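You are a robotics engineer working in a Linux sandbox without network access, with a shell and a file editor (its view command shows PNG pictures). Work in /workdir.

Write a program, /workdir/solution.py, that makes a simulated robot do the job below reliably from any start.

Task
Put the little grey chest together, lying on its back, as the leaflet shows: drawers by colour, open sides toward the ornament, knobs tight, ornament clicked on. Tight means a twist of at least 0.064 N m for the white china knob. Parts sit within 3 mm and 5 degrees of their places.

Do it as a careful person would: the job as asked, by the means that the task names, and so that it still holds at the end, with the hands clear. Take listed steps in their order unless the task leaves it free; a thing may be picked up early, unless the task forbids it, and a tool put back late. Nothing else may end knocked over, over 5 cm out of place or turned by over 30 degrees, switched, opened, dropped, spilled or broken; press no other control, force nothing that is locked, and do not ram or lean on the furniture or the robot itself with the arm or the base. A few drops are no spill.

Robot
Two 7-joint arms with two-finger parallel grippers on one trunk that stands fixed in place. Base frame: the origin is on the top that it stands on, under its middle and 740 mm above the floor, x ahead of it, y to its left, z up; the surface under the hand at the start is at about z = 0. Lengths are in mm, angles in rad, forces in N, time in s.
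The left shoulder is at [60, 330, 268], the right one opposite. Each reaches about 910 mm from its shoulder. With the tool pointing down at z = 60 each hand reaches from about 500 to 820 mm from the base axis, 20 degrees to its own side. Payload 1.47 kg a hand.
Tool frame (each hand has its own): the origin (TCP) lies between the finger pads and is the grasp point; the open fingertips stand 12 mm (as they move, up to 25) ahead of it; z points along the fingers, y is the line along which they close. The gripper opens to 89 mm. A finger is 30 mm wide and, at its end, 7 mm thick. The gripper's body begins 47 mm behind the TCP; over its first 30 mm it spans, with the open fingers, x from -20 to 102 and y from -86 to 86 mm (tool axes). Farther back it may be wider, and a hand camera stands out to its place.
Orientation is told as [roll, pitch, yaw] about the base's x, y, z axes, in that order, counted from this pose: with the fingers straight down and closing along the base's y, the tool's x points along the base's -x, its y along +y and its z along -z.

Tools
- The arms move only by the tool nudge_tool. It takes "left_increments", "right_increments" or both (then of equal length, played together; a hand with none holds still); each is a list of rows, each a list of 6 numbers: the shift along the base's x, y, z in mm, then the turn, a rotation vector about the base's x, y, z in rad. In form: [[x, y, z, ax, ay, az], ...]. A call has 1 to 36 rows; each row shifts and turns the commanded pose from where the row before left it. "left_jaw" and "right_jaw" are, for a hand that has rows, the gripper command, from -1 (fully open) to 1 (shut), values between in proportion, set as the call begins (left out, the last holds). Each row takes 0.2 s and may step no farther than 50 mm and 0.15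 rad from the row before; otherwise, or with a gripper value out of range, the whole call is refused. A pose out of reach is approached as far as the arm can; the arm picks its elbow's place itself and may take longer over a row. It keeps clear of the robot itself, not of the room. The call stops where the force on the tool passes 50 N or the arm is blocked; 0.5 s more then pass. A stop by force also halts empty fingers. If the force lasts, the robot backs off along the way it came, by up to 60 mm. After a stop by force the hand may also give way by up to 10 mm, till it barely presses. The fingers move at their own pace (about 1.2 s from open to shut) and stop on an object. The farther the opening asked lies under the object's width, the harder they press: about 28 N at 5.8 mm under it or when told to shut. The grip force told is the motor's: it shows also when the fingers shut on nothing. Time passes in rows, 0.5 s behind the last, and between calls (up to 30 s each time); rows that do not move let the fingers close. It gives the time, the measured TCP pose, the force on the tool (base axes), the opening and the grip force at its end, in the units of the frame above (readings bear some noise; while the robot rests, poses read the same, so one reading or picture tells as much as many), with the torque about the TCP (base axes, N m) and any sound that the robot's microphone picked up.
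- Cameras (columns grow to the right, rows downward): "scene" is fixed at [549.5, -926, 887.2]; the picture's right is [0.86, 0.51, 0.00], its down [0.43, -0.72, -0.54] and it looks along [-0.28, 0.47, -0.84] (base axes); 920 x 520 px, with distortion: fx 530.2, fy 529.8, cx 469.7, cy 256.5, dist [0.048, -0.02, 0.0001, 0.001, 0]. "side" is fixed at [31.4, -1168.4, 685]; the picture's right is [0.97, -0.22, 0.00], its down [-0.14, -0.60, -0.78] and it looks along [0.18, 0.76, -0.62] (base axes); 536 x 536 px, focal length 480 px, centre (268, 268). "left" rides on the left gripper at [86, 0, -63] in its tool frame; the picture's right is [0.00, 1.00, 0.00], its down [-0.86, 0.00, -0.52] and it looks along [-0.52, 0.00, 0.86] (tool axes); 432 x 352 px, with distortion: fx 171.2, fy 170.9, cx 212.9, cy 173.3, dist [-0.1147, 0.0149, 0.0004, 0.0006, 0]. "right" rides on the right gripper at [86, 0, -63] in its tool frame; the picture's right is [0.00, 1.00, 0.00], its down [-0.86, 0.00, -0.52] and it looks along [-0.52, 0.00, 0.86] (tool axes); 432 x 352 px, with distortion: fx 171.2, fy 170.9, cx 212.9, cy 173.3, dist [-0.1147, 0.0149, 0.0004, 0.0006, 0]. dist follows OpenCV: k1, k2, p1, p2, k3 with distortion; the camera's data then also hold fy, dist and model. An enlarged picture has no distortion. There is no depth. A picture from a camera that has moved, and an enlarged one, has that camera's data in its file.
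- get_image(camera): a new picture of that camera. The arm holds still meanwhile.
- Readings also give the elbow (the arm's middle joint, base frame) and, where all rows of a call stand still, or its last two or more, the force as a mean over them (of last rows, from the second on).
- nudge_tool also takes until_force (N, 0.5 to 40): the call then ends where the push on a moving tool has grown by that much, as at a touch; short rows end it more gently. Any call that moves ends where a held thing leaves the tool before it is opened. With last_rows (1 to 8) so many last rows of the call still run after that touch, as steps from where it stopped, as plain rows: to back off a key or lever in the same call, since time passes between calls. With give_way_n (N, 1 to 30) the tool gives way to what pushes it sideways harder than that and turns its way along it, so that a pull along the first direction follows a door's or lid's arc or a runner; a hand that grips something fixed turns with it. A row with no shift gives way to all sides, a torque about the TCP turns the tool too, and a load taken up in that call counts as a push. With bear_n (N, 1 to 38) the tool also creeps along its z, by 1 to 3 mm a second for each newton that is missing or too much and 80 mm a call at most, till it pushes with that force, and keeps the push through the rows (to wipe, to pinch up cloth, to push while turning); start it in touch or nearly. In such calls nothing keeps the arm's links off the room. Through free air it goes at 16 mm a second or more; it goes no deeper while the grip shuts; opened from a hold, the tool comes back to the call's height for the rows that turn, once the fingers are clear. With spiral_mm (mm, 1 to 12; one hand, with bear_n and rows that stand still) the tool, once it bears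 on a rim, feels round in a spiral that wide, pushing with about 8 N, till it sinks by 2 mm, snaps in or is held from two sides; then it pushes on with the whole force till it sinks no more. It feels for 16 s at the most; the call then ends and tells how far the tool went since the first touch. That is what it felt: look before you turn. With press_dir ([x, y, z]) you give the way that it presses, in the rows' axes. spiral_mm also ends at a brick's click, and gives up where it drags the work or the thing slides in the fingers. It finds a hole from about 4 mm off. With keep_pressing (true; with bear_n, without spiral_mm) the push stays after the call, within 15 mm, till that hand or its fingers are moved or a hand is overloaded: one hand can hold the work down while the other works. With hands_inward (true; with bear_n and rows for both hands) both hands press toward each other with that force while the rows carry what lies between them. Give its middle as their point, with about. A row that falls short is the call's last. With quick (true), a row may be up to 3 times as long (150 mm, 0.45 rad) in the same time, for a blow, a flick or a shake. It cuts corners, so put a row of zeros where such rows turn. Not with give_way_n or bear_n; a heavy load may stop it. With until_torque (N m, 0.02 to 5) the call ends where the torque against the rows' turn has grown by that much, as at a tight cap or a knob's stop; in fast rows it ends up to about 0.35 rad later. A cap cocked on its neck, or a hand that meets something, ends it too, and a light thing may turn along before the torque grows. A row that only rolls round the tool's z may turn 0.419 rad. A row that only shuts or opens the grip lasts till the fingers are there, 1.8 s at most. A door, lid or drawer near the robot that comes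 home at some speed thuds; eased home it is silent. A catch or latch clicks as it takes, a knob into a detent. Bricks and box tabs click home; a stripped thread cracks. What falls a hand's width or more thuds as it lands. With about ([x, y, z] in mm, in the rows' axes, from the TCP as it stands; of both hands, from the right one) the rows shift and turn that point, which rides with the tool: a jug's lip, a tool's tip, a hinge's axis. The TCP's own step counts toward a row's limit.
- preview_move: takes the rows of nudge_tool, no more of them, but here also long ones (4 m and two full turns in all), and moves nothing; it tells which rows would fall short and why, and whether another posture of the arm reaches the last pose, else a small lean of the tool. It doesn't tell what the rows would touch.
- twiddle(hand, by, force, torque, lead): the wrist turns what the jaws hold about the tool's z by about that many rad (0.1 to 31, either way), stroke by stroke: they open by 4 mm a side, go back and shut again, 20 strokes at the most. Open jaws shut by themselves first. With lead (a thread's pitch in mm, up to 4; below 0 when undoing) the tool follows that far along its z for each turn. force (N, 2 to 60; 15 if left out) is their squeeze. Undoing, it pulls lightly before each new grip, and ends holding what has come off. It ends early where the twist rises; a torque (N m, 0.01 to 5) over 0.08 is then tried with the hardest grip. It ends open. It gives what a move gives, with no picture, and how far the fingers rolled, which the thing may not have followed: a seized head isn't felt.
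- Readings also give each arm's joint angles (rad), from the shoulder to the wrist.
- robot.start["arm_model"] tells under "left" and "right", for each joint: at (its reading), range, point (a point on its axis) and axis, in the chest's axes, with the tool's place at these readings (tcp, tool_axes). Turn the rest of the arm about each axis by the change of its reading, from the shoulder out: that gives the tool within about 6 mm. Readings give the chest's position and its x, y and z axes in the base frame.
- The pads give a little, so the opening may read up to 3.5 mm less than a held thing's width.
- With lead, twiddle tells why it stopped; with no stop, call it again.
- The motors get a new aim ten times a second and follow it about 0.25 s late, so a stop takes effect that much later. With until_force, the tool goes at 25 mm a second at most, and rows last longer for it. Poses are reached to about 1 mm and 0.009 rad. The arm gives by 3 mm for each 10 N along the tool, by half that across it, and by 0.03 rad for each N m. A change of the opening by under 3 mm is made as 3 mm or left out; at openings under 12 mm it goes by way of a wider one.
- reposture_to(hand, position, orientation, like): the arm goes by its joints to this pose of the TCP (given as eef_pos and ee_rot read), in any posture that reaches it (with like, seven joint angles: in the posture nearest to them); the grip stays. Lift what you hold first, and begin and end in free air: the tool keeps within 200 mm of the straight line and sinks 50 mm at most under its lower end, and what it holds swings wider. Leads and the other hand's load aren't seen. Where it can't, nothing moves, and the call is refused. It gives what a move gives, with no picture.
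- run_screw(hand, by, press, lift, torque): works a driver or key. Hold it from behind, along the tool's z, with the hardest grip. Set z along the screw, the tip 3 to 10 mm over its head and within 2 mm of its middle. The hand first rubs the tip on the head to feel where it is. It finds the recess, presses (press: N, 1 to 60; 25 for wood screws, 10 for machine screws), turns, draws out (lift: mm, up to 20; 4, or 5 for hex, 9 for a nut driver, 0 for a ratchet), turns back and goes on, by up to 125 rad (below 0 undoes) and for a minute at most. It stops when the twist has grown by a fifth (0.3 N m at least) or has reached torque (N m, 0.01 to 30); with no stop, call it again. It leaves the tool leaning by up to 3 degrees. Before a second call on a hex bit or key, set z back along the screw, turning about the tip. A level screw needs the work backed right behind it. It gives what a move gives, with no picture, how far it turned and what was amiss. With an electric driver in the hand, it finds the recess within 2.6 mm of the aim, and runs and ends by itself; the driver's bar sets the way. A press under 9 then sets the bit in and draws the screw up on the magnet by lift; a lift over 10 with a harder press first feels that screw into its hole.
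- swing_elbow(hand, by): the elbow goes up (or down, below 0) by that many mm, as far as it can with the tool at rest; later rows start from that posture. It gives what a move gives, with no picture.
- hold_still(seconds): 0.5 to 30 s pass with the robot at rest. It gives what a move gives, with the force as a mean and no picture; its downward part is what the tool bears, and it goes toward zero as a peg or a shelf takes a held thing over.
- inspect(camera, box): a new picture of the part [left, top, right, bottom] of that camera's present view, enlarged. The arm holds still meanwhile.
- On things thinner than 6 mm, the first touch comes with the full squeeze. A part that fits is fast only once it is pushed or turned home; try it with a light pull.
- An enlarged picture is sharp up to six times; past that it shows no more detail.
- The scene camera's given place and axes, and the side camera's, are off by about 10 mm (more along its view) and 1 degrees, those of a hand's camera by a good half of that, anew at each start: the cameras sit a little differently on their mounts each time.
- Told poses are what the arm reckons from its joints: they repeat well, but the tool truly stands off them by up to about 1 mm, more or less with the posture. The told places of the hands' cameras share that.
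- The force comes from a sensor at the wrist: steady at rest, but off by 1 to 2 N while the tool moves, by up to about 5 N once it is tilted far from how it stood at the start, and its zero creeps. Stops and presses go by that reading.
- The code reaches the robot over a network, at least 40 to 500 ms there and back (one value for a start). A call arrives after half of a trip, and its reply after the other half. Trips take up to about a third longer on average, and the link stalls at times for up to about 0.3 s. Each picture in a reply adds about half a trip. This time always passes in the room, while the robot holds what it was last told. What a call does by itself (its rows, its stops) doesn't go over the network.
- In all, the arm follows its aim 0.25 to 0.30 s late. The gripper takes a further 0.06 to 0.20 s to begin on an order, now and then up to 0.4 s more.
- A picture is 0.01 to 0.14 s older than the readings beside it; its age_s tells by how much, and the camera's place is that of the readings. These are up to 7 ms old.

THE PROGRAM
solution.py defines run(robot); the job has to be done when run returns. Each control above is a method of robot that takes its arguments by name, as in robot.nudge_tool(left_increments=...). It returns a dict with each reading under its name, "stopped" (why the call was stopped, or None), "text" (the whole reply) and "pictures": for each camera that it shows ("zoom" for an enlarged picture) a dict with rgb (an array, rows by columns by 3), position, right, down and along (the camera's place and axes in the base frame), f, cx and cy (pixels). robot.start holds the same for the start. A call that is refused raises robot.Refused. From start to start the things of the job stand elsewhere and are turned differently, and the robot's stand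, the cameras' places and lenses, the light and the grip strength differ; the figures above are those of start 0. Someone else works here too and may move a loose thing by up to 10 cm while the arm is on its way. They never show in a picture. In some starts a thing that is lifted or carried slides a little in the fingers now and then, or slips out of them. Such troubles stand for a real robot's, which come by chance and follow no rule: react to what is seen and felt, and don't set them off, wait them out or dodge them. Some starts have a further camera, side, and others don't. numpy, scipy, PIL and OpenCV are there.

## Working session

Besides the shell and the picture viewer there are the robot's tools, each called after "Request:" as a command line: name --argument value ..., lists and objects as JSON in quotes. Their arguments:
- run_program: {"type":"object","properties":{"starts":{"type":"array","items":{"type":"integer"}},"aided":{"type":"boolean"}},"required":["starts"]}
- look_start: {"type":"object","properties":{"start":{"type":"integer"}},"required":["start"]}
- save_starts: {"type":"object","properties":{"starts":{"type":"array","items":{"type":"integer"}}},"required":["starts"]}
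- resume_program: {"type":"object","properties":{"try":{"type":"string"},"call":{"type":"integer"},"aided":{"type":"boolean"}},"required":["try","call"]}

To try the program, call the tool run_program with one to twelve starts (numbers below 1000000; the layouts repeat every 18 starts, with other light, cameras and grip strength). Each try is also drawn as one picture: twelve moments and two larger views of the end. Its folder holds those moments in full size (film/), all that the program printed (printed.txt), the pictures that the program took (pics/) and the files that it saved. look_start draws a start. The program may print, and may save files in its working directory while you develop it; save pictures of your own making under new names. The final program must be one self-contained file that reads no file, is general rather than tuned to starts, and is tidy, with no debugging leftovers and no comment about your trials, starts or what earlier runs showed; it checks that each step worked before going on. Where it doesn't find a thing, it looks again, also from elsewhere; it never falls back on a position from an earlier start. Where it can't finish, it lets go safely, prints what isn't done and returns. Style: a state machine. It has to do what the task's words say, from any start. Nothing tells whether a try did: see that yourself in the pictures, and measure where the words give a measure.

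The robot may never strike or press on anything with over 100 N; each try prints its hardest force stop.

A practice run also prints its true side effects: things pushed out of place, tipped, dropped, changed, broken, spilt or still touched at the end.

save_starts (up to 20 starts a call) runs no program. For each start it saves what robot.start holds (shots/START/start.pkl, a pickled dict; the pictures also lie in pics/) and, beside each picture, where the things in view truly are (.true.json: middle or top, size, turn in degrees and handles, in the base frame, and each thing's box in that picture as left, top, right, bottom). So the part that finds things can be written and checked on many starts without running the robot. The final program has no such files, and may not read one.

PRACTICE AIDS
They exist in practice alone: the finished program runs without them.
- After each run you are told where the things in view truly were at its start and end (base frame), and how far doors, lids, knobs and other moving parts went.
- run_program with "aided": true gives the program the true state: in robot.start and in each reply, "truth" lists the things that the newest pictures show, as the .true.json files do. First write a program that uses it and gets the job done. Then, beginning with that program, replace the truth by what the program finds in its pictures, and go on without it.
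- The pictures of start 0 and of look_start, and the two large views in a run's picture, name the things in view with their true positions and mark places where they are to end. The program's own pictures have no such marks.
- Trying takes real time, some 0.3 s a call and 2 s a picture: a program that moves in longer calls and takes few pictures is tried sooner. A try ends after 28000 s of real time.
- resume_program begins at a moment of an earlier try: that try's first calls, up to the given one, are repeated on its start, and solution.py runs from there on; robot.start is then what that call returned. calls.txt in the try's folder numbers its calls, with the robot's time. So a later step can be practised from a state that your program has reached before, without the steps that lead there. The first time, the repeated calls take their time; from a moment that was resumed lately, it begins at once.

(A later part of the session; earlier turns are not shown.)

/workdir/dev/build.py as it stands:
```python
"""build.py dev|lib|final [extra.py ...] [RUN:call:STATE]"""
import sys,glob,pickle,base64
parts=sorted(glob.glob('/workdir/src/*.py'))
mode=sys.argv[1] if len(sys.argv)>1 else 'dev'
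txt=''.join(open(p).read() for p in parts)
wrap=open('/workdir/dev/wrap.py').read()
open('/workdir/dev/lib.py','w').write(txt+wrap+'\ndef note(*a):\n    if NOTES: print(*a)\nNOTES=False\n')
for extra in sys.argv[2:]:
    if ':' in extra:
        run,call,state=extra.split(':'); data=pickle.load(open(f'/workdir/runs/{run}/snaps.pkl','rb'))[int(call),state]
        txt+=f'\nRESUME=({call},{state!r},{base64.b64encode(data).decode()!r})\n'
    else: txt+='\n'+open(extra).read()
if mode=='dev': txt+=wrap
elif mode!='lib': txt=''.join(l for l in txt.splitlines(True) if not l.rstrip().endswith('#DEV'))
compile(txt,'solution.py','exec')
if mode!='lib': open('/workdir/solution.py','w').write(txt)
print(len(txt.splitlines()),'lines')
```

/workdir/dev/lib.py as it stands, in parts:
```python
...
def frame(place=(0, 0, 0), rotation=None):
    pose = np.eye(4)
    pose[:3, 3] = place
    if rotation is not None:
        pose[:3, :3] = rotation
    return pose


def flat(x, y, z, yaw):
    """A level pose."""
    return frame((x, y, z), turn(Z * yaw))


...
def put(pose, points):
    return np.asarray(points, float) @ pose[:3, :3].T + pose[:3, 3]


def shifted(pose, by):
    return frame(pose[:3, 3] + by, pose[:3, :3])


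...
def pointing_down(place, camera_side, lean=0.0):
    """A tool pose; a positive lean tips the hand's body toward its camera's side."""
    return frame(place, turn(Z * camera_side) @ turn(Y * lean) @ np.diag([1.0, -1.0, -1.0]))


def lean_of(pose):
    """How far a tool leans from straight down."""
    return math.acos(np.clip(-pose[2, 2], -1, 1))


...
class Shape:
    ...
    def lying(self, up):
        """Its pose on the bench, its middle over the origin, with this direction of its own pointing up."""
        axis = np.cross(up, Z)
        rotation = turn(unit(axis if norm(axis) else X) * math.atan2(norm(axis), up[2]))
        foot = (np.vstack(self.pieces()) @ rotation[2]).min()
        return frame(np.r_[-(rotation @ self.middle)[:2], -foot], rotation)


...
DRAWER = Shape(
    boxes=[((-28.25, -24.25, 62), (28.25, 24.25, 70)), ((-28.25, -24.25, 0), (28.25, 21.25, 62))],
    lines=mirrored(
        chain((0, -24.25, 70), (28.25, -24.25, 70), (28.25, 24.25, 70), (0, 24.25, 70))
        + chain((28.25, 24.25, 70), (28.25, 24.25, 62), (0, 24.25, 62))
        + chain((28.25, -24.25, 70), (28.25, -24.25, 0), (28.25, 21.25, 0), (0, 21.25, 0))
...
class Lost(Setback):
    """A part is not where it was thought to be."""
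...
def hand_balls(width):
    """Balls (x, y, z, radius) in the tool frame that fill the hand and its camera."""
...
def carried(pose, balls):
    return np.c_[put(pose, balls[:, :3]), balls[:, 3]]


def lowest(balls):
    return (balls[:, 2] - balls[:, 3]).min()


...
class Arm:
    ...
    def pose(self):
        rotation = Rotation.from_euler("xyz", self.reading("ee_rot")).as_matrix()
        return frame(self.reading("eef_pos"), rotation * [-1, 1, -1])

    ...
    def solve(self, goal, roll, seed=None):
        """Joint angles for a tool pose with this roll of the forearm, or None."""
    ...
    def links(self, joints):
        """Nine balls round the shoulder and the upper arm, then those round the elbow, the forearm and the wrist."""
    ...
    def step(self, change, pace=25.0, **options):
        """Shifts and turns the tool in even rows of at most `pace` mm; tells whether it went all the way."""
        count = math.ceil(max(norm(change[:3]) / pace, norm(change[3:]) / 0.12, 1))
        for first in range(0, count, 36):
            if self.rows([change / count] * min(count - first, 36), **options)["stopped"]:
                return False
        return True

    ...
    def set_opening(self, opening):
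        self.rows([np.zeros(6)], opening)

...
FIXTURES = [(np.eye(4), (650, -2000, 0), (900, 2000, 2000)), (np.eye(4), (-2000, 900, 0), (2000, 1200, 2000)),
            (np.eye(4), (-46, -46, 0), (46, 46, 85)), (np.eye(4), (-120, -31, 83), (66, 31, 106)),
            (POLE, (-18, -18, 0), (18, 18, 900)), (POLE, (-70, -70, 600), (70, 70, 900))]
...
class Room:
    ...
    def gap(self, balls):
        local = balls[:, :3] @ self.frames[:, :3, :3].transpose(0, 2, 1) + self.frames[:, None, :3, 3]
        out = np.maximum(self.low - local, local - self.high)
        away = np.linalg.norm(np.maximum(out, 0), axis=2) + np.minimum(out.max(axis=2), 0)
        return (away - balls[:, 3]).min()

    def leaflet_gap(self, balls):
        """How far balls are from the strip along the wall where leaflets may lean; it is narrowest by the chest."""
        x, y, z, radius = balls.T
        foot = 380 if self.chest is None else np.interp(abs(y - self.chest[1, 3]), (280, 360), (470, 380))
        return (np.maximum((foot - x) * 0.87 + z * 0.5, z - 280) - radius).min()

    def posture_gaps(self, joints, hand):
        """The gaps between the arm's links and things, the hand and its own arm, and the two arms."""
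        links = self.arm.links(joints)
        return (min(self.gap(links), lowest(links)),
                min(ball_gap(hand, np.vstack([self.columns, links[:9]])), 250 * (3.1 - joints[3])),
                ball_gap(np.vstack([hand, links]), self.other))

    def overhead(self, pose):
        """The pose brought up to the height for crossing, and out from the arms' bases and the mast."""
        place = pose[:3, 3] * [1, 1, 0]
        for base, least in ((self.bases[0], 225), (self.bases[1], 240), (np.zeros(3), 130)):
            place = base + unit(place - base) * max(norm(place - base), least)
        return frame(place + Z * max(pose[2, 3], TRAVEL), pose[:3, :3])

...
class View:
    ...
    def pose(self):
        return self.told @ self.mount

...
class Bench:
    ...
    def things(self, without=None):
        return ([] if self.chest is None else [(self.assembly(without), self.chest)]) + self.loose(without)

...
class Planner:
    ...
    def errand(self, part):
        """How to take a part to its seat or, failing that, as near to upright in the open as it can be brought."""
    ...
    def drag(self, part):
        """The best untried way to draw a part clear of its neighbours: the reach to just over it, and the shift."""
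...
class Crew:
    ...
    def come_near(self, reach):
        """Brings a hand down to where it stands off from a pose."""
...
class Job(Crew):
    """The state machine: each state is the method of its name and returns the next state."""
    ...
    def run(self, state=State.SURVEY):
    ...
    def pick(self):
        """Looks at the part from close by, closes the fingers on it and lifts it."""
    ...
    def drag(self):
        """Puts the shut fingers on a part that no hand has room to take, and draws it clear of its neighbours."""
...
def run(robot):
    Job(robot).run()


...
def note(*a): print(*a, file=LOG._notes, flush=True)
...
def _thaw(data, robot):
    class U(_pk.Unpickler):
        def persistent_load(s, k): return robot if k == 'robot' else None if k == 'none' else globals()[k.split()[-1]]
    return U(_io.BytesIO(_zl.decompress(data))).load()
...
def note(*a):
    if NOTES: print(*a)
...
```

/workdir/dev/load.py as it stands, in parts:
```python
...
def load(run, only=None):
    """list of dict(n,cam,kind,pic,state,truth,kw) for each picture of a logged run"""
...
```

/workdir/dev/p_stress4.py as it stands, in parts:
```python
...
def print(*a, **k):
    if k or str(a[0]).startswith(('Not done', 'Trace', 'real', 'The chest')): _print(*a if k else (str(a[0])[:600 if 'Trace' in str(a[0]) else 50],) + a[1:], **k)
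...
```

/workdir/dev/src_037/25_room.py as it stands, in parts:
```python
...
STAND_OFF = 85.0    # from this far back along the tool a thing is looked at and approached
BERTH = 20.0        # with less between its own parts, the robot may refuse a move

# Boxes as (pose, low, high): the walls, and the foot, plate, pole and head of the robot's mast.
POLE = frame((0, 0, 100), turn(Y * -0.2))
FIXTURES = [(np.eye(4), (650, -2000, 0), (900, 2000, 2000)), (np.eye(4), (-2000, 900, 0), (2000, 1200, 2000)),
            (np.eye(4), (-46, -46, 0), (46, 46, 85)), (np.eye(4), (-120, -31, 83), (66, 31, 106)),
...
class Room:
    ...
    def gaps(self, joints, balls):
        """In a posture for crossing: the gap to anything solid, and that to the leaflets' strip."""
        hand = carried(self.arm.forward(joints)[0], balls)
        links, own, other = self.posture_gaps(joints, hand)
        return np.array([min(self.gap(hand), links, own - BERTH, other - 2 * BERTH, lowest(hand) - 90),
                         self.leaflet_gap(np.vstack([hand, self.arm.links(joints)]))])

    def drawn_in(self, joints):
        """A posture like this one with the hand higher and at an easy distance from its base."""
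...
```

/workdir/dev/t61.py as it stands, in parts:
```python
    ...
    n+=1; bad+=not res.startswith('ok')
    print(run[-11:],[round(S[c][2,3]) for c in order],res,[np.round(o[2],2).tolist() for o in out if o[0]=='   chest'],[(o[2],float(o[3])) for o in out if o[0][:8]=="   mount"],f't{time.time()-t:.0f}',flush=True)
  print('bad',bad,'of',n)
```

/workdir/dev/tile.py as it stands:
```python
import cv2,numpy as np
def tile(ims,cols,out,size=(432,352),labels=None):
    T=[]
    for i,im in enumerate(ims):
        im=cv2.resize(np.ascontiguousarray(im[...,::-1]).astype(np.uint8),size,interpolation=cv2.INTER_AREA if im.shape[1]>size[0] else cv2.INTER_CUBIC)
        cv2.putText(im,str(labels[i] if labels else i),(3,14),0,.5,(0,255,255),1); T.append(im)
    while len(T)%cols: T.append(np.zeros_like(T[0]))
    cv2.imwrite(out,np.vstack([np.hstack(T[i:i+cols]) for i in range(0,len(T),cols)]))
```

View /workdir/v/a.png

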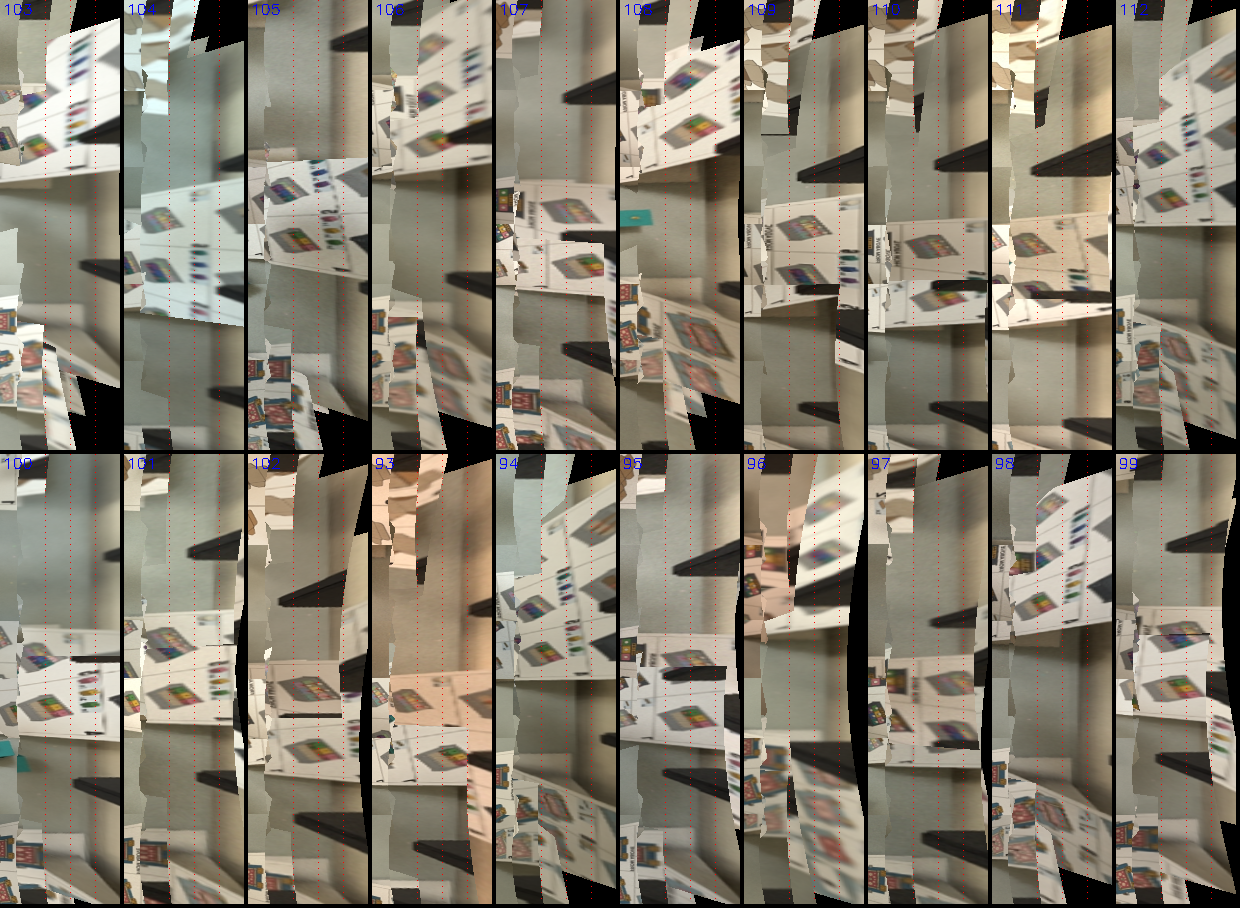

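```bash
cd /workdir && cat dev/exam.py | head -30; grep -n "PICK blue drawer$" runs/029_start86/notes.txt; sed -n 1,14p src/32_find.py; grep -n "TABLE" src/*.py | cut -c1-170; grep -n "^DRAWER" -A12 src/15_shapes.py | head -30; grep -n "def lying" -A10 src/15_shapes.py
```

```text
from util import *
from t23 import states
import re,sys,time
def exams(run,word,most=4):
    """(name, job, wide, zoom, place, old line) for each examination of a part with this word in its name."""
    txt=open(f'/workdir/runs/{run}/notes.txt').read(); blocks=re.split(r'\n(?=\[\d+s n)',txt); done=[]
    for (st,name,p1,p2,J,es),b in zip(states(run),blocks):
        if st!='FIND_PART' or word not in name or (word=='drawer' and 'knob' in name): continue
        ms=list(re.finditer(r'examined (\w+) (\d+) (\d+) \[([^\]]*)\] (.*)',b))
        if not ms or done.count(name)>=most or (ms[-1][1]=='False' and name in done): continue
        done.append(name); es=es(); zs=[i for i,e in enumerate(es) if e['kind']=='zoom']; k=0
        for m in ms:
            job=J(); job['part'].pose=None; nz=int(m[3]); mine=zs[k:k+nz]; k+=nz
            if not mine: continue
            g=np.array(m[4].split(),float); mount={a.name:a.mount for a in job['arms']}
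            first=[e for e in es[:zs[0]-1]][:2]
            W=[mkview(e,mount[e['cam']]) for e in first+[es[i-1] for i in mine] if e['kind']!='zoom']
            yield name,job,[v for v in W if v.sees(g[None])[0]],[mkview(es[i],mount[es[i]['cam']]) for i in mine],g,m
167:[539s n317 c315 r501] PICK blue drawer
174:[582s n338 c336 r536] PICK blue drawer


# ---------------------------------------------------------------- finding things from above

TABLE = np.array([[-80.0, -1000.0], [640.0, 860.0]])


def ramp(values, low, high):
    return np.clip((values - low) / (high - low), 0, 1)


def table_tone(view):
    """The logarithm of the table's colour in a view."""
    pixels = np.stack(np.meshgrid(np.arange(4, view.size[0], 8), np.arange(4, view.size[1], 8)), axis=-1)
src/32_find.py:5:TABLE = np.array([[-80.0, -1000.0], [640.0, 860.0]])
src/32_find.py:17:    on_table = view.sees(places) & (places[:, 0] > TABLE[0, 0]) & (places[:, 0] < 480) & (rays[:, 2] < -0.5)
src/32_find.py:51:    def __init__(self, views, height, region=TABLE, cell=2.0):
src/40_bench.py:15:    return np.clip(pose[:2, 3] + [[-reach], [reach]], *TABLE)
src/40_bench.py:46:    def find_chest(self, views, region=TABLE):
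src/40_bench.py:189:            self.find(part, views, TABLE, part.kind.all_rests()[:1], plans)
src/40_bench.py:194:        self.floor_plan = Plan(views, 0, TABLE, 5)
src/55_crew.py:76:                             (sorted(stations[4:], key=lambda station: station[1][1, 3]), TABLE)):
79:DRAWER = Shape(
80-    boxes=[((-28.25, -24.25, 62), (28.25, 24.25, 70)), ((-28.25, -24.25, 0), (28.25, 21.25, 62))],
81-    lines=mirrored(
82-        chain((0, -24.25, 70), (28.25, -24.25, 70), (28.25, 24.25, 70), (0, 24.25, 70))
83-        + chain((28.25, 24.25, 70), (28.25, 24.25, 62), (0, 24.25, 62))
84-        + chain((28.25, -24.25, 70), (28.25, -24.25, 0), (28.25, 21.25, 0), (0, 21.25, 0))
85-        + chain((28.25, 21.25, 0), (28.25, 21.25, 62)) + chain((0, -24.25, 0), (28.25, -24.25, 0))
86-        + chain((0, 21.25, 4), (24.25, 21.25, 4), (24.25, 21.25, 62))),
87-    rounds=[lathe([(70, 3), (78, 3), (79, 2)])])
88-KNOB = Shape(
89-    boxes=[((-12, -12, 0), (12, 12, 25))],
90-    rounds=[lathe([(13.5, 11.9), (21.9, 11.9), (23.7, 10.2), (25, 4)]), lathe([(22.2, 11.75)]),
91-            lathe([(0, 9.4), (4, 9.4)])])
--
160:DRAWERS = Kind(
161-    DRAWER, holds=[Hold((0, 0, 62), X, 56.5)],
162-    spare_holds=[Hold((0, 0, 63), Y, 48.5), Hold((0, -2, 20), X, 56.5)],
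163-    rests=[(Z, 0), (X, 1), (-X, 1), (Y, 1), (0.048 * Z - Y, 1), (0.37 * Y - Z, 2), (-0.37 * Y - Z, 2)],
164-    twins=(0,), stands=0, entry=RIM, hover=9, floor=FRONT + 1.5, home=30, press=(0, 20))
165-KNOBS = Kind(
166-    KNOB, holds=[Hold((0, 0, 17), heading(angle), 24) for angle in ALL_ROUND[:6]],
167-    spare_holds=[Hold((0, 0, 13.5), heading(angle), 24) for angle in ALL_ROUND[:6]],
168-    rests=[(Z, 0), (X + 0.26 * Z, 1), (X, 1), (-Z, 2)],
169-    twins=ALL_ROUND, stands=0, entry=FRONT + 9, hover=17, floor=FRONT + 2, home=2.2, press=(0, 0))
170-ORNAMENTS = Kind(
171-    ORNAMENT, holds=[Hold((0, 0, 10), Y, 22)],
172-    spare_holds=[Hold((end * x, 0, z), *grip) for end in (-1, 1)
33:    def lying(self, up):
34-        """Its pose on the bench, its middle over the origin, with this direction of its own pointing up."""
35-        axis = np.cross(up, Z)
36-        rotation = turn(unit(axis if norm(axis) else X) * math.atan2(norm(axis), up[2]))
37-        foot = (np.vstack(self.pieces()) @ rotation[2]).min()
38-        return frame(np.r_[-(rotation @ self.middle)[:2], -foot], rotation)
39-
40-
41-def chain(*points):
42-    return list(zip(points, points[1:]))
43-
```

```bash
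cd /workdir && cat > dev/t81.py <<'EOF'
from util import *
import lib, pickle, time, sys
snaps=pickle.load(open('/workdir/runs/029_start86/snaps.pkl','rb'))
def go(x,y,up,yaw):
    job=lib._thaw(snaps[315,'PICK'],None); PL=job['planner']; PL.laid=[]; part=job['part']
    part.pose=flat(x,y,0,yaw)@DRAWER.lying(up); s=f'{x},{y} up{up} yaw{yaw}: '; t=time.time()
    for k in range(9):
        try:
            e=PL.errand(part); s+=f'TAKE {e.pick.arm.name} lean{lean_of(e.pick.goal):.2f} merit{e.pick.merit:.0f}'; break
        except Cramped: pass
        try: r,shift=PL.drag(part)
        except Lost: s+='NONE'; break
        part.pose=shifted(part.pose,shift); s+=f'l{lean_of(r.goal):.1f}>{put(part.pose,DRAWER.middle)[:2].round()} '
    print(s,f't{time.time()-t:.0f}',flush=True)
if sys.argv[1]=='new':
    lib.FIXTURES[:1]=[(np.eye(4),(650,-2000,200),(900,2000,2000)),(np.eye(4),(705,-2000,0),(900,2000,200))]
for c in [(638,478,Y,2.93),(638,478,X,1.0),(670,520,Y,1.4),(590,560,-X,0.3)]: go(*c)
EOF
python dev/build.py lib; cd dev; (timeout 170 python t81.py old > /tmp/o1 2>&1 &) ; timeout 170 python t81.py new; echo; cat /tmp/o1
```

```text
2282 lines
638,478 up[0. 1. 0.] yaw2.93: l0.5>[604. 456.] NONE t3
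638,478 up[1. 0. 0.] yaw1.0: NONE t6
670,520 up[0. 1. 0.] yaw1.4: NONE t3
590,560 up[-1. -0. -0.] yaw0.3: l0.5>[562. 532.] l0.0>[561. 492.] l0.0>[532. 465.] l0.0>[502. 438.] TAKE left lean0.00 merit-18 t11

638,478 up[0. 1. 0.] yaw2.93: NONE t1
638,478 up[1. 0. 0.] yaw1.0: NONE t1
670,520 up[0. 1. 0.] yaw1.4: NONE t1
590,560 up[-1. -0. -0.] yaw0.3: l0.5>[562. 532.] l0.0>[561. 492.] l0.0>[532. 465.] l0.0>[502. 438.] TAKE left lean0.00 merit-18 t10
```

```bash
cd /workdir/dev && cat >> t81.py <<'EOF'
EOF
sed -i 's/^for c in/if sys.argv[1]=="all": lib.FIXTURES[0]=(np.eye(4),(715,-2000,0),(900,2000,2000))\nfor c in/' t81.py && timeout 170 python t81.py all; cat > t82.py <<'EOF'
from util import *
import lib, pickle
snaps=pickle.load(open('/workdir/runs/029_start86/snaps.pkl','rb'))
job=lib._thaw(snaps[315,'PICK'],None); PL=job['planner']; part=job['part']; arm=job['arms'][0]
lib.FIXTURES[:1]=[(np.eye(4),(650,-2000,200),(900,2000,2000)),(np.eye(4),(705,-2000,0),(900,2000,200))]
room=PL.room(arm,job['bench'].things(part))
for x in (600,638,670):
  for side in (0,1.57,3.14):
    for lean in (0,0.5,-0.5):
        goal=pointing_down(np.array([x,478,64.]),side,lean)@frame(-Z*25); high=room.overhead(goal@frame(-Z*85))
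        out=[]
        for p in (goal,high):
            h=carried(p,hand_balls(0)); q=arm.solve(p,0.0)
            out.append((round(room.gap(h)),None if q is None else np.round(room.posture_gaps(q,h)).tolist(), None if q is None else round(room.leaflet_gap(np.vstack([h[:5],arm.links(q)])))))
        print(x,side,lean,goal[:3,2].round(1),out)
EOF
python t82.py
```

```text
638,478 up[0. 1. 0.] yaw2.93: l0.0>[604. 456.] TAKE left lean0.00 merit-35 t13
638,478 up[1. 0. 0.] yaw1.0: TAKE left lean0.00 merit-44 t5
670,520 up[0. 1. 0.] yaw1.4: TAKE left lean0.00 merit-100 t2
590,560 up[-1. -0. -0.] yaw0.3: TAKE left lean0.00 merit-58 t2
600 0 0 [ 0.  0. -1.] [(-3, [-2.0, 315.0, 460.0], -131), (-58, [-2.0, 368.0, 460.0], 7)]
600 0 0.5 [-0.5  0.  -0.9] [(-83, [-127.0, 335.0, 459.0], -187), (-132, None, None)]
600 0 -0.5 [ 0.5  0.  -0.9] [(1, None, None), (38, [163.0, 185.0, 462.0], 45)]
600 1.57 0 [ 0.  0. -1.] [(0, [-2.0, 315.0, 460.0], -121), (-13, [-2.0, 368.0, 460.0], 7)]
600 1.57 0.5 [-0.  -0.5 -0.9] [(2, None, None), (-13, None, None)]
600 1.57 -0.5 [ 0.   0.5 -0.9] [(2, None, None), (-13, None, None)]
600 3.14 0 [ 0.  0. -1.] [(0, [-2.0, 315.0, 460.0], -64), (0, [-2.0, 354.0, 460.0], 12)]
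600 3.14 0.5 [ 0.5 -0.  -0.9] [(15, None, None), (79, [163.0, 185.0, 463.0], 86)]
600 3.14 -0.5 [-0.5  0.  -0.9] [(-83, [-127.0, 289.0, 459.0], -128), (-132, None, None)]
638 0 0 [ 0.  0. -1.] [(-41, [-40.0, 360.0, 460.0], -144), (-96, [-40.0, 372.0, 460.0], 4)]
638 0 0.5 [-0.5  0.  -0.9] [(-83, None, None), (-170, None, None)]
638 0 -0.5 [ 0.5  0.  -0.9] [(-10, None, None), (0, [125.0, 216.0, 478.0], 40)]
638 1.57 0 [ 0.  0. -1.] [(-38, [-40.0, 360.0, 460.0], -144), (-51, [-40.0, 372.0, 460.0], 4)]
638 1.57 0.5 [-0.  -0.5 -0.9] [(-36, None, None), (-51, None, None)]
638 1.57 -0.5 [ 0.   0.5 -0.9] [(-36, None, None), (-51, None, None)]
638 3.14 0 [ 0.  0. -1.] [(-38, [-40.0, 360.0, 460.0], -97), (-38, [-40.0, 359.0, 460.0], 4)]
638 3.14 0.5 [ 0.5 -0.  -0.9] [(30, None, None), (41, [125.0, 216.0, 478.0], 52)]
638 3.14 -0.5 [-0.5  0.  -0.9] [(-83, None, None), (-170, None, None)]
670 0 0 [ 0.  0. -1.] [(-68, [-72.0, 386.0, 460.0], -144), (-128, [-72.0, 366.0, 460.0], 4)]
670 0 0.5 [-0.5  0.  -0.9] [(-108, None, None), (-172, None, None)]
670 0 -0.5 [ 0.5  0.  -0.9] [(-18, [53.0, 255.0, 466.0], -114), (-32, None, None)]
670 1.57 0 [ 0.  0. -1.] [(-68, [-72.0, 386.0, 460.0], -144), (-83, [-72.0, 365.0, 460.0], 4)]
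670 1.57 0.5 [-0.  -0.5 -0.9] [(-68, [-72.0, 369.0, 471.0], -197), (-83, [-72.0, 305.0, 468.0], -43)]
670 1.57 -0.5 [ 0.   0.5 -0.9] [(-68, None, None), (-83, None, None)]
670 3.14 0 [ 0.  0. -1.] [(-68, [-72.0, 386.0, 460.0], -124), (-70, [-72.0, 348.0, 460.0], 4)]
670 3.14 0.5 [ 0.5 -0.  -0.9] [(-1, [53.0, 255.0, 466.0], -88), (9, None, None)]
670 3.14 -0.5 [-0.5  0.  -0.9] [(-83, None, None), (-172, None, None)]
```

```bash
cd /workdir && cp -r src dev/src_bak9 && cd dev && (timeout 280 python t10.py 0 > /tmp/r_old0 2>&1 & timeout 280 python t10.py 1 > /tmp/r_old1 2>&1; wait) && cd .. && cat > /tmp/e.py <<'EOF'
from dev.ed import *
sub('25_room.py','''BERTH = 20.0        # with less between its own parts, the robot may refuse a move
''','''BERTH = 20.0        # with less between its own parts, the robot may refuse a move
WALL = 715.0        # the x of the wall behind the bench
''','''FIXTURES = [(np.eye(4), (650, -2000, 0), (900, 2000, 2000))''','''FIXTURES = [(np.eye(4), (WALL, -2000, 0), (900, 2000, 2000))''',
'''        """In a posture for crossing: the gap to anything solid, and that to the leaflets' strip."""
''','''        """In a posture for crossing: the gaps to anything solid, to the leaflets' strip and to a margin by the wall."""
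''','''        links, own, other = self.posture_gaps(joints, hand)
        return np.array([min(self.gap(hand), links, own - BERTH, other - 2 * BERTH, lowest(hand) - 90),
                         self.leaflet_gap(np.vstack([hand, self.arm.links(joints)]))])
''','''        links, own, other = self.posture_gaps(joints, hand)
        body = np.vstack([hand, self.arm.links(joints)])
        return np.array([min(self.gap(hand), links, own - BERTH, other - 2 * BERTH, lowest(hand) - 90),
                         self.leaflet_gap(body), WALL - 65 - (body[:, 0] + body[:, 3]).max()])
''')
EOF
PYTHONPATH=. python /tmp/e.py && python dev/build.py lib && cd dev && (timeout 280 python t10.py 0 > /tmp/r_new0 2>&1 & timeout 280 python t10.py 1 > /tmp/r_new1 2>&1; wait); cat /tmp/r_old0 /tmp/r_old1 | sed 's/ t[0-9]*$//' > /tmp/a; cat /tmp/r_new0 /tmp/r_new1 | sed 's/ t[0-9]*$//' > /tmp/b; wc -l /tmp/a /tmp/b; head -3 /tmp/a | cut -c1-250; diff /tmp/a /tmp/b | cut -c1-260
```

```text
2284 lines
  15 /tmp/a
  16 /tmp/b
  31 total
18 (371,-373) r12/28 r21/28 r28/28 r21/28 r28/28[102,-208 l0.80]>r28/28 r28/28 r28/28 r15*/28 r-35/28 r28/28 r28/28 r28/28[141,-430 l0.55]>r28/28 r28/28 r28/28 r28/28 r28/28 
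20 (289,209) r21/28v r21/28 r28/28 l28/28 l28/28[140,471 l0.30]>l28/28 l24/15*v l28/28 l28/28 l-4/13 l28/28 l28/28 r28/28 l28/28v l28/28 r28/28 l28/28v 
22 (322,-251) r21/28 r21/28 r28/28 r28/28 l26'/28v[112,-217 l0.30]>r28/28 l28/28v[429,-93 l0.00]>r28/28 l28/28v[345,-40 l0.00]>r28/27 l28/28vv l28/28 r28/28 r28/-5*v[185,-365 l0.80]>r8/28v r28/28[219,-493 l0.30]>r28/28 r28/28 r15*/28 r28/28 r28/28 
7a8
> 33 (307,-65) r22/28 r21/28 r28/28 r28/28 l28/28v l28/28 r28/28v r28/28 l1/28v r14*/28 l21/28v l28/28 l28/28[217,-331 l0.30]>r28/28v l28/28v l28/28 r18/28 
```

```bash
cd /workdir && cat > dev/p_wall.py <<'EOF'
class WallJob(Job):
    """Tips one drawer over by the wall and stops once it is in the chest."""
    dropped = False
    def next(self):
        for part in self.bench.parts[:3] + self.bench.parts[4:]: part.done = True
        return Job.next(self)
    def carry(self):
        arm = self.arm
        if not self.dropped:
            self.dropped = True
            room = self.planner.room(arm, self.bench.things(self.part))
            reach = self.planner.reach(room, pointing_down((632, 600 if self.bench.chest[0, 3] < 300 else 540, 110), math.pi), 60)
            self.come_near(reach)
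            arm.go(reach.goal)
            arm.step(np.r_[0, 0, 0, 0.8, 0, 0])
            part, arm.load = arm.load, None
            arm.set_opening(80)
            arm.load = part
            note('   DROP', arm.pose[:3, 3].round())
            arm.load = None
            arm.step(np.r_[0, 0, 60, -0.8, 0, 0])
            part.pose = flat(*arm.pose[:2, 3], 0, 0)
            raise Lost("dropped")
        return Job.carry(self)
def _run(robot): WallJob(robot).run()
EOF
python dev/build.py dev dev/p_wall.py
```

```text
2364 lines
```

Request:
run_program --starts '[14,1]'

```text
start 14: the program ran to its end; ended at 1793 s after 614 calls; force stops 0; side effects: none; picture: runs/038_start14/film.png
truly, at the start (base frame, mm): little grey chest middle [335.0, 218.0, 39.0], turned -92.0 degrees; long divider middle [422.0, -6.0, 41.0], turned -82.0 degrees; short divider middle [343.0, -18.0, 41.0], turned -82.0 degrees; short divider middle [382.0, -12.0, 41.0], turned -82.0 degrees; small pink drawer middle [416.0, 387.0, 40.0], turned 46.0 degrees; small yellow drawer middle [221.0, 418.0, 40.0], turned 105.0 degrees; small green drawer middle [322.0, 505.0, 40.0], turned -118.0 degrees; small teal drawer middle [449.0, 507.0, 40.0], turned -99.0 degrees; small blue drawer middle [125.0, 417.0, 40.0], turned 144.0 degrees; small purple drawer middle [327.0, 385.0, 40.0], turned -79.0 degrees; white china knob middle [183.0, 141.0, 13.0], turned 73.0 degrees; white china knob middle [135.0, 1.0, 13.0], turned 145.0 degrees; white china knob middle [285.0, -122.0, 13.0], turned -66.0 degrees; white china knob middle [283.0, 68.0, 13.0], turned -95.0 degrees; white china knob middle [212.0, 88.0, 13.0], turned -85.0 degrees; white china knob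 middle [200.0, -45.0, 13.0], turned -64.0 degrees
truly, at the end (base frame, mm): little grey chest middle [335.0, 218.0, 39.0], turned -92.0 degrees; long divider middle [422.0, -6.0, 41.0], turned -82.0 degrees; short divider middle [343.0, -18.0, 41.0], turned -82.0 degrees; short divider middle [382.0, -12.0, 41.0], turned -82.0 degrees; small pink drawer middle [416.0, 387.0, 40.0], turned 46.0 degrees; small yellow drawer middle [221.0, 418.0, 40.0], turned 105.0 degrees; small green drawer middle [693.0, 667.0, 24.0], turned 179.0 degrees; small teal drawer middle [449.0, 507.0, 40.0], turned -99.0 degrees; small blue drawer middle [125.0, 417.0, 40.0], turned 144.0 degrees; small purple drawer middle [327.0, 385.0, 40.0], turned -79.0 degrees; white china knob middle [183.0, 141.0, 13.0], turned 73.0 degrees; white china knob middle [135.0, 1.0, 13.0], turned 145.0 degrees; white china knob middle [285.0, -122.0, 13.0], turned -66.0 degrees; white china knob middle [283.0, 68.0, 13.0], turned -95.0 degrees; white china knob middle [212.0, 88.0, 13.0], turned -85.0 degrees; white china knob middle [200.0, -45.0, 13.0], turned -64.0 degrees
CARRY: dropped
PICK: the green drawer left the fingers
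FIND_PART: the green drawer is not in sight
FIND_PART: the green drawer is not in sight
FIND_PART: the green drawer is not in sight
FIND_PART: the green drawer is not in sight
FIND_PART: the green drawer is not in sight
FIND_PART: the green drawer is not in sight
FIND_PART: the green drawer is not in sight
FIND_PART: the green drawer is not in sight
FIND_PART: the green drawer is not in sight
FIND_PART: the green drawer is not in sight
FIND_PART: the green drawer is not in sight
FIND_PART: the green drawer is not in sight
FIND_PART: the green drawer is not in sight
FIND_PART: the green drawer is not in sight
FIND_PART: the green drawer is not in sight
FIND_PART: the green drawer is not in sight
FIND_PART: the green drawer is not in sight
FIND_PART: the green drawer is not in sight
FIND_PART: the green drawer is not in sight
Not done: green drawer
real time 1690 calls 614 MB 286 cpu 485

start 1: the program ran to its end; ended at 329 s after 144 calls; force stops 0; side effects: none; picture: runs/038_start1/film.png
truly, at the start (base frame, mm): little grey chest middle [296.0, 204.0, 39.0], turned -84.0 degrees; long divider middle [447.0, -2.0, 41.0], turned -72.0 degrees; short divider middle [371.0, -27.0, 41.0], turned -72.0 degrees; short divider middle [409.0, -15.0, 41.0], turned -72.0 degrees; small pink drawer middle [442.0, 444.0, 40.0], turned -110.0 degrees; small yellow drawer middle [209.0, 439.0, 40.0], turned -24.0 degrees; small green drawer middle [311.0, 519.0, 40.0], turned -94.0 degrees; small teal drawer middle [383.0, 565.0, 40.0], turned -175.0 degrees; small blue drawer middle [175.0, 532.0, 40.0], turned 6.0 degrees; small purple drawer middle [360.0, 415.0, 40.0], turned -69.0 degrees; white china knob middle [94.0, 217.0, 13.0],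 turned -6.0 degrees; white china knob middle [47.0, 109.0, 13.0], turned 45.0 degrees; white china knob middle [260.0, -131.0, 13.0], turned 138.0 degrees; white china knob middle [251.0, 40.0, 13.0], turned -95.0 degrees; white china knob middle [195.0, 51.0, 13.0], turned -119.0 degrees; white china knob middle [262.0, -26.0, 13.0], turned 14.0 degrees
truly, at the end (base frame, mm): little grey chest middle [296.0, 204.0, 39.0], turned -84.0 degrees; long divider middle [447.0, -2.0, 41.0], turned -72.0 degrees; short divider middle [371.0, -27.0, 41.0], turned -72.0 degrees; short divider middle [409.0, -15.0, 41.0], turned -72.0 degrees; small pink drawer middle [442.0, 444.0, 40.0], turned -110.0 degrees; small yellow drawer middle [209.0, 439.0, 40.0], turned -24.0 degrees; small green drawer middle [324.0, 143.0, 45.0], turned -83.0 degrees; small teal drawer middle [383.0, 565.0, 40.0], turned -175.0 degrees; small blue drawer middle [175.0, 532.0, 40.0], turned 6.0 degrees; small purple drawer middle [360.0, 415.0, 40.0], turned -69.0 degrees; white china knob middle [94.0, 217.0, 13.0], turned -6.0 degrees; white china knob middle [47.0, 109.0, 13.0], turned 45.0 degrees; white china knob middle [260.0, -131.0, 13.0], turned 138.0 degrees; white china knob middle [251.0, 40.0, 13.0], turned -95.0 degrees; white china knob middle [195.0, 51.0, 13.0], turned -119.0 degrees; white china knob middle [262.0, -26.0, 13.0], turned 14.0 degrees
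CARRY: dropped
The chest is put together.
real time 289 calls 144 MB 259 cpu 34
```

```bash
cd /workdir && grep -n "DROP\|!!!\|examined True\|errand\|aside\|grip" runs/038_start1/notes.txt | cut -c1-150; grep -n "DROP\|examined True\|errand\|aside\|grip" runs/038_start14/notes.txt | cut -c1-150; python dev/build.py final && awk 'length>120{print FNR": "length}' solution.py; grep -c "#DEV\|note(\|snapshot\|WallJob" solution.py; diff dev/final_037.py solution.py; cp solution.py dev/final_039.py
```

```text
28:   errand left [-0.64 -0.55 -0.    2.51  0.    1.18 -0.72] 28 28 False [311. 519.   0.]
31:   grip 56.2 [ 0.15  0.   -0.06] [-1.  -0.6  2.7]
33:   DROP [632. 600. 110.]
34:!!! CARRY: dropped
42:   examined True 2 1 [626. 697.  28.] [625.8 698.1  28.3] [-1.  0.  0.]
44:   errand left [-0.62  0.95  0.    0.58  0.    1.61 -1.93] -85 28 False [635. 664.  28.]
47:   grip 48.8 [ 0.88 -0.09  0.52] [-0.2  0.   0. ]
49:   grip 57.0 [ 0.5  -0.33  0.12] [ 1.  -0.4 -0.1]
28:   errand left [-0.59 -0.55  0.    2.51  0.    1.18 -1.07] 28 28 False [322. 505.   0.]
31:   grip 56.3 [0.06 0.16 0.04] [-0.2  0.1  0.3]
33:   DROP [633. 542. 112.]
42:   examined True 2 1 [633. 661.  28.] [630.4 661.2  29.2] [-1.   -0.08  0.02]
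44:   errand left [-0.62  0.67  0.06  1.07  0.    1.33 -2.11] -82 28 False [632. 626.  28.]
47:   grip 48.7 [0.16 0.36 0.15] [-0.4  0.1  0.3]
2251 lines
0
562a563
> WALL = 715.0        # the x of the wall behind the bench
566c567
< FIXTURES = [(np.eye(4), (650, -2000, 0), (900, 2000, 2000)), (np.eye(4), (-2000, 900, 0), (2000, 1200, 2000)),
---
> FIXTURES = [(np.eye(4), (WALL, -2000, 0), (900, 2000, 2000)), (np.eye(4), (-2000, 900, 0), (2000, 1200, 2000)),
673c674
<         """In a posture for crossing: the gap to anything solid, and that to the leaflets' strip."""
---
>         """In a posture for crossing: the gaps to anything solid, to the leaflets' strip and to a margin by the wall."""
675a677
>         body = np.vstack([hand, self.arm.links(joints)])
677c679
<                          self.leaflet_gap(np.vstack([hand, self.arm.links(joints)]))])
---
>                          self.leaflet_gap(body), WALL - 65 - (body[:, 0] + body[:, 3]).max()])
```

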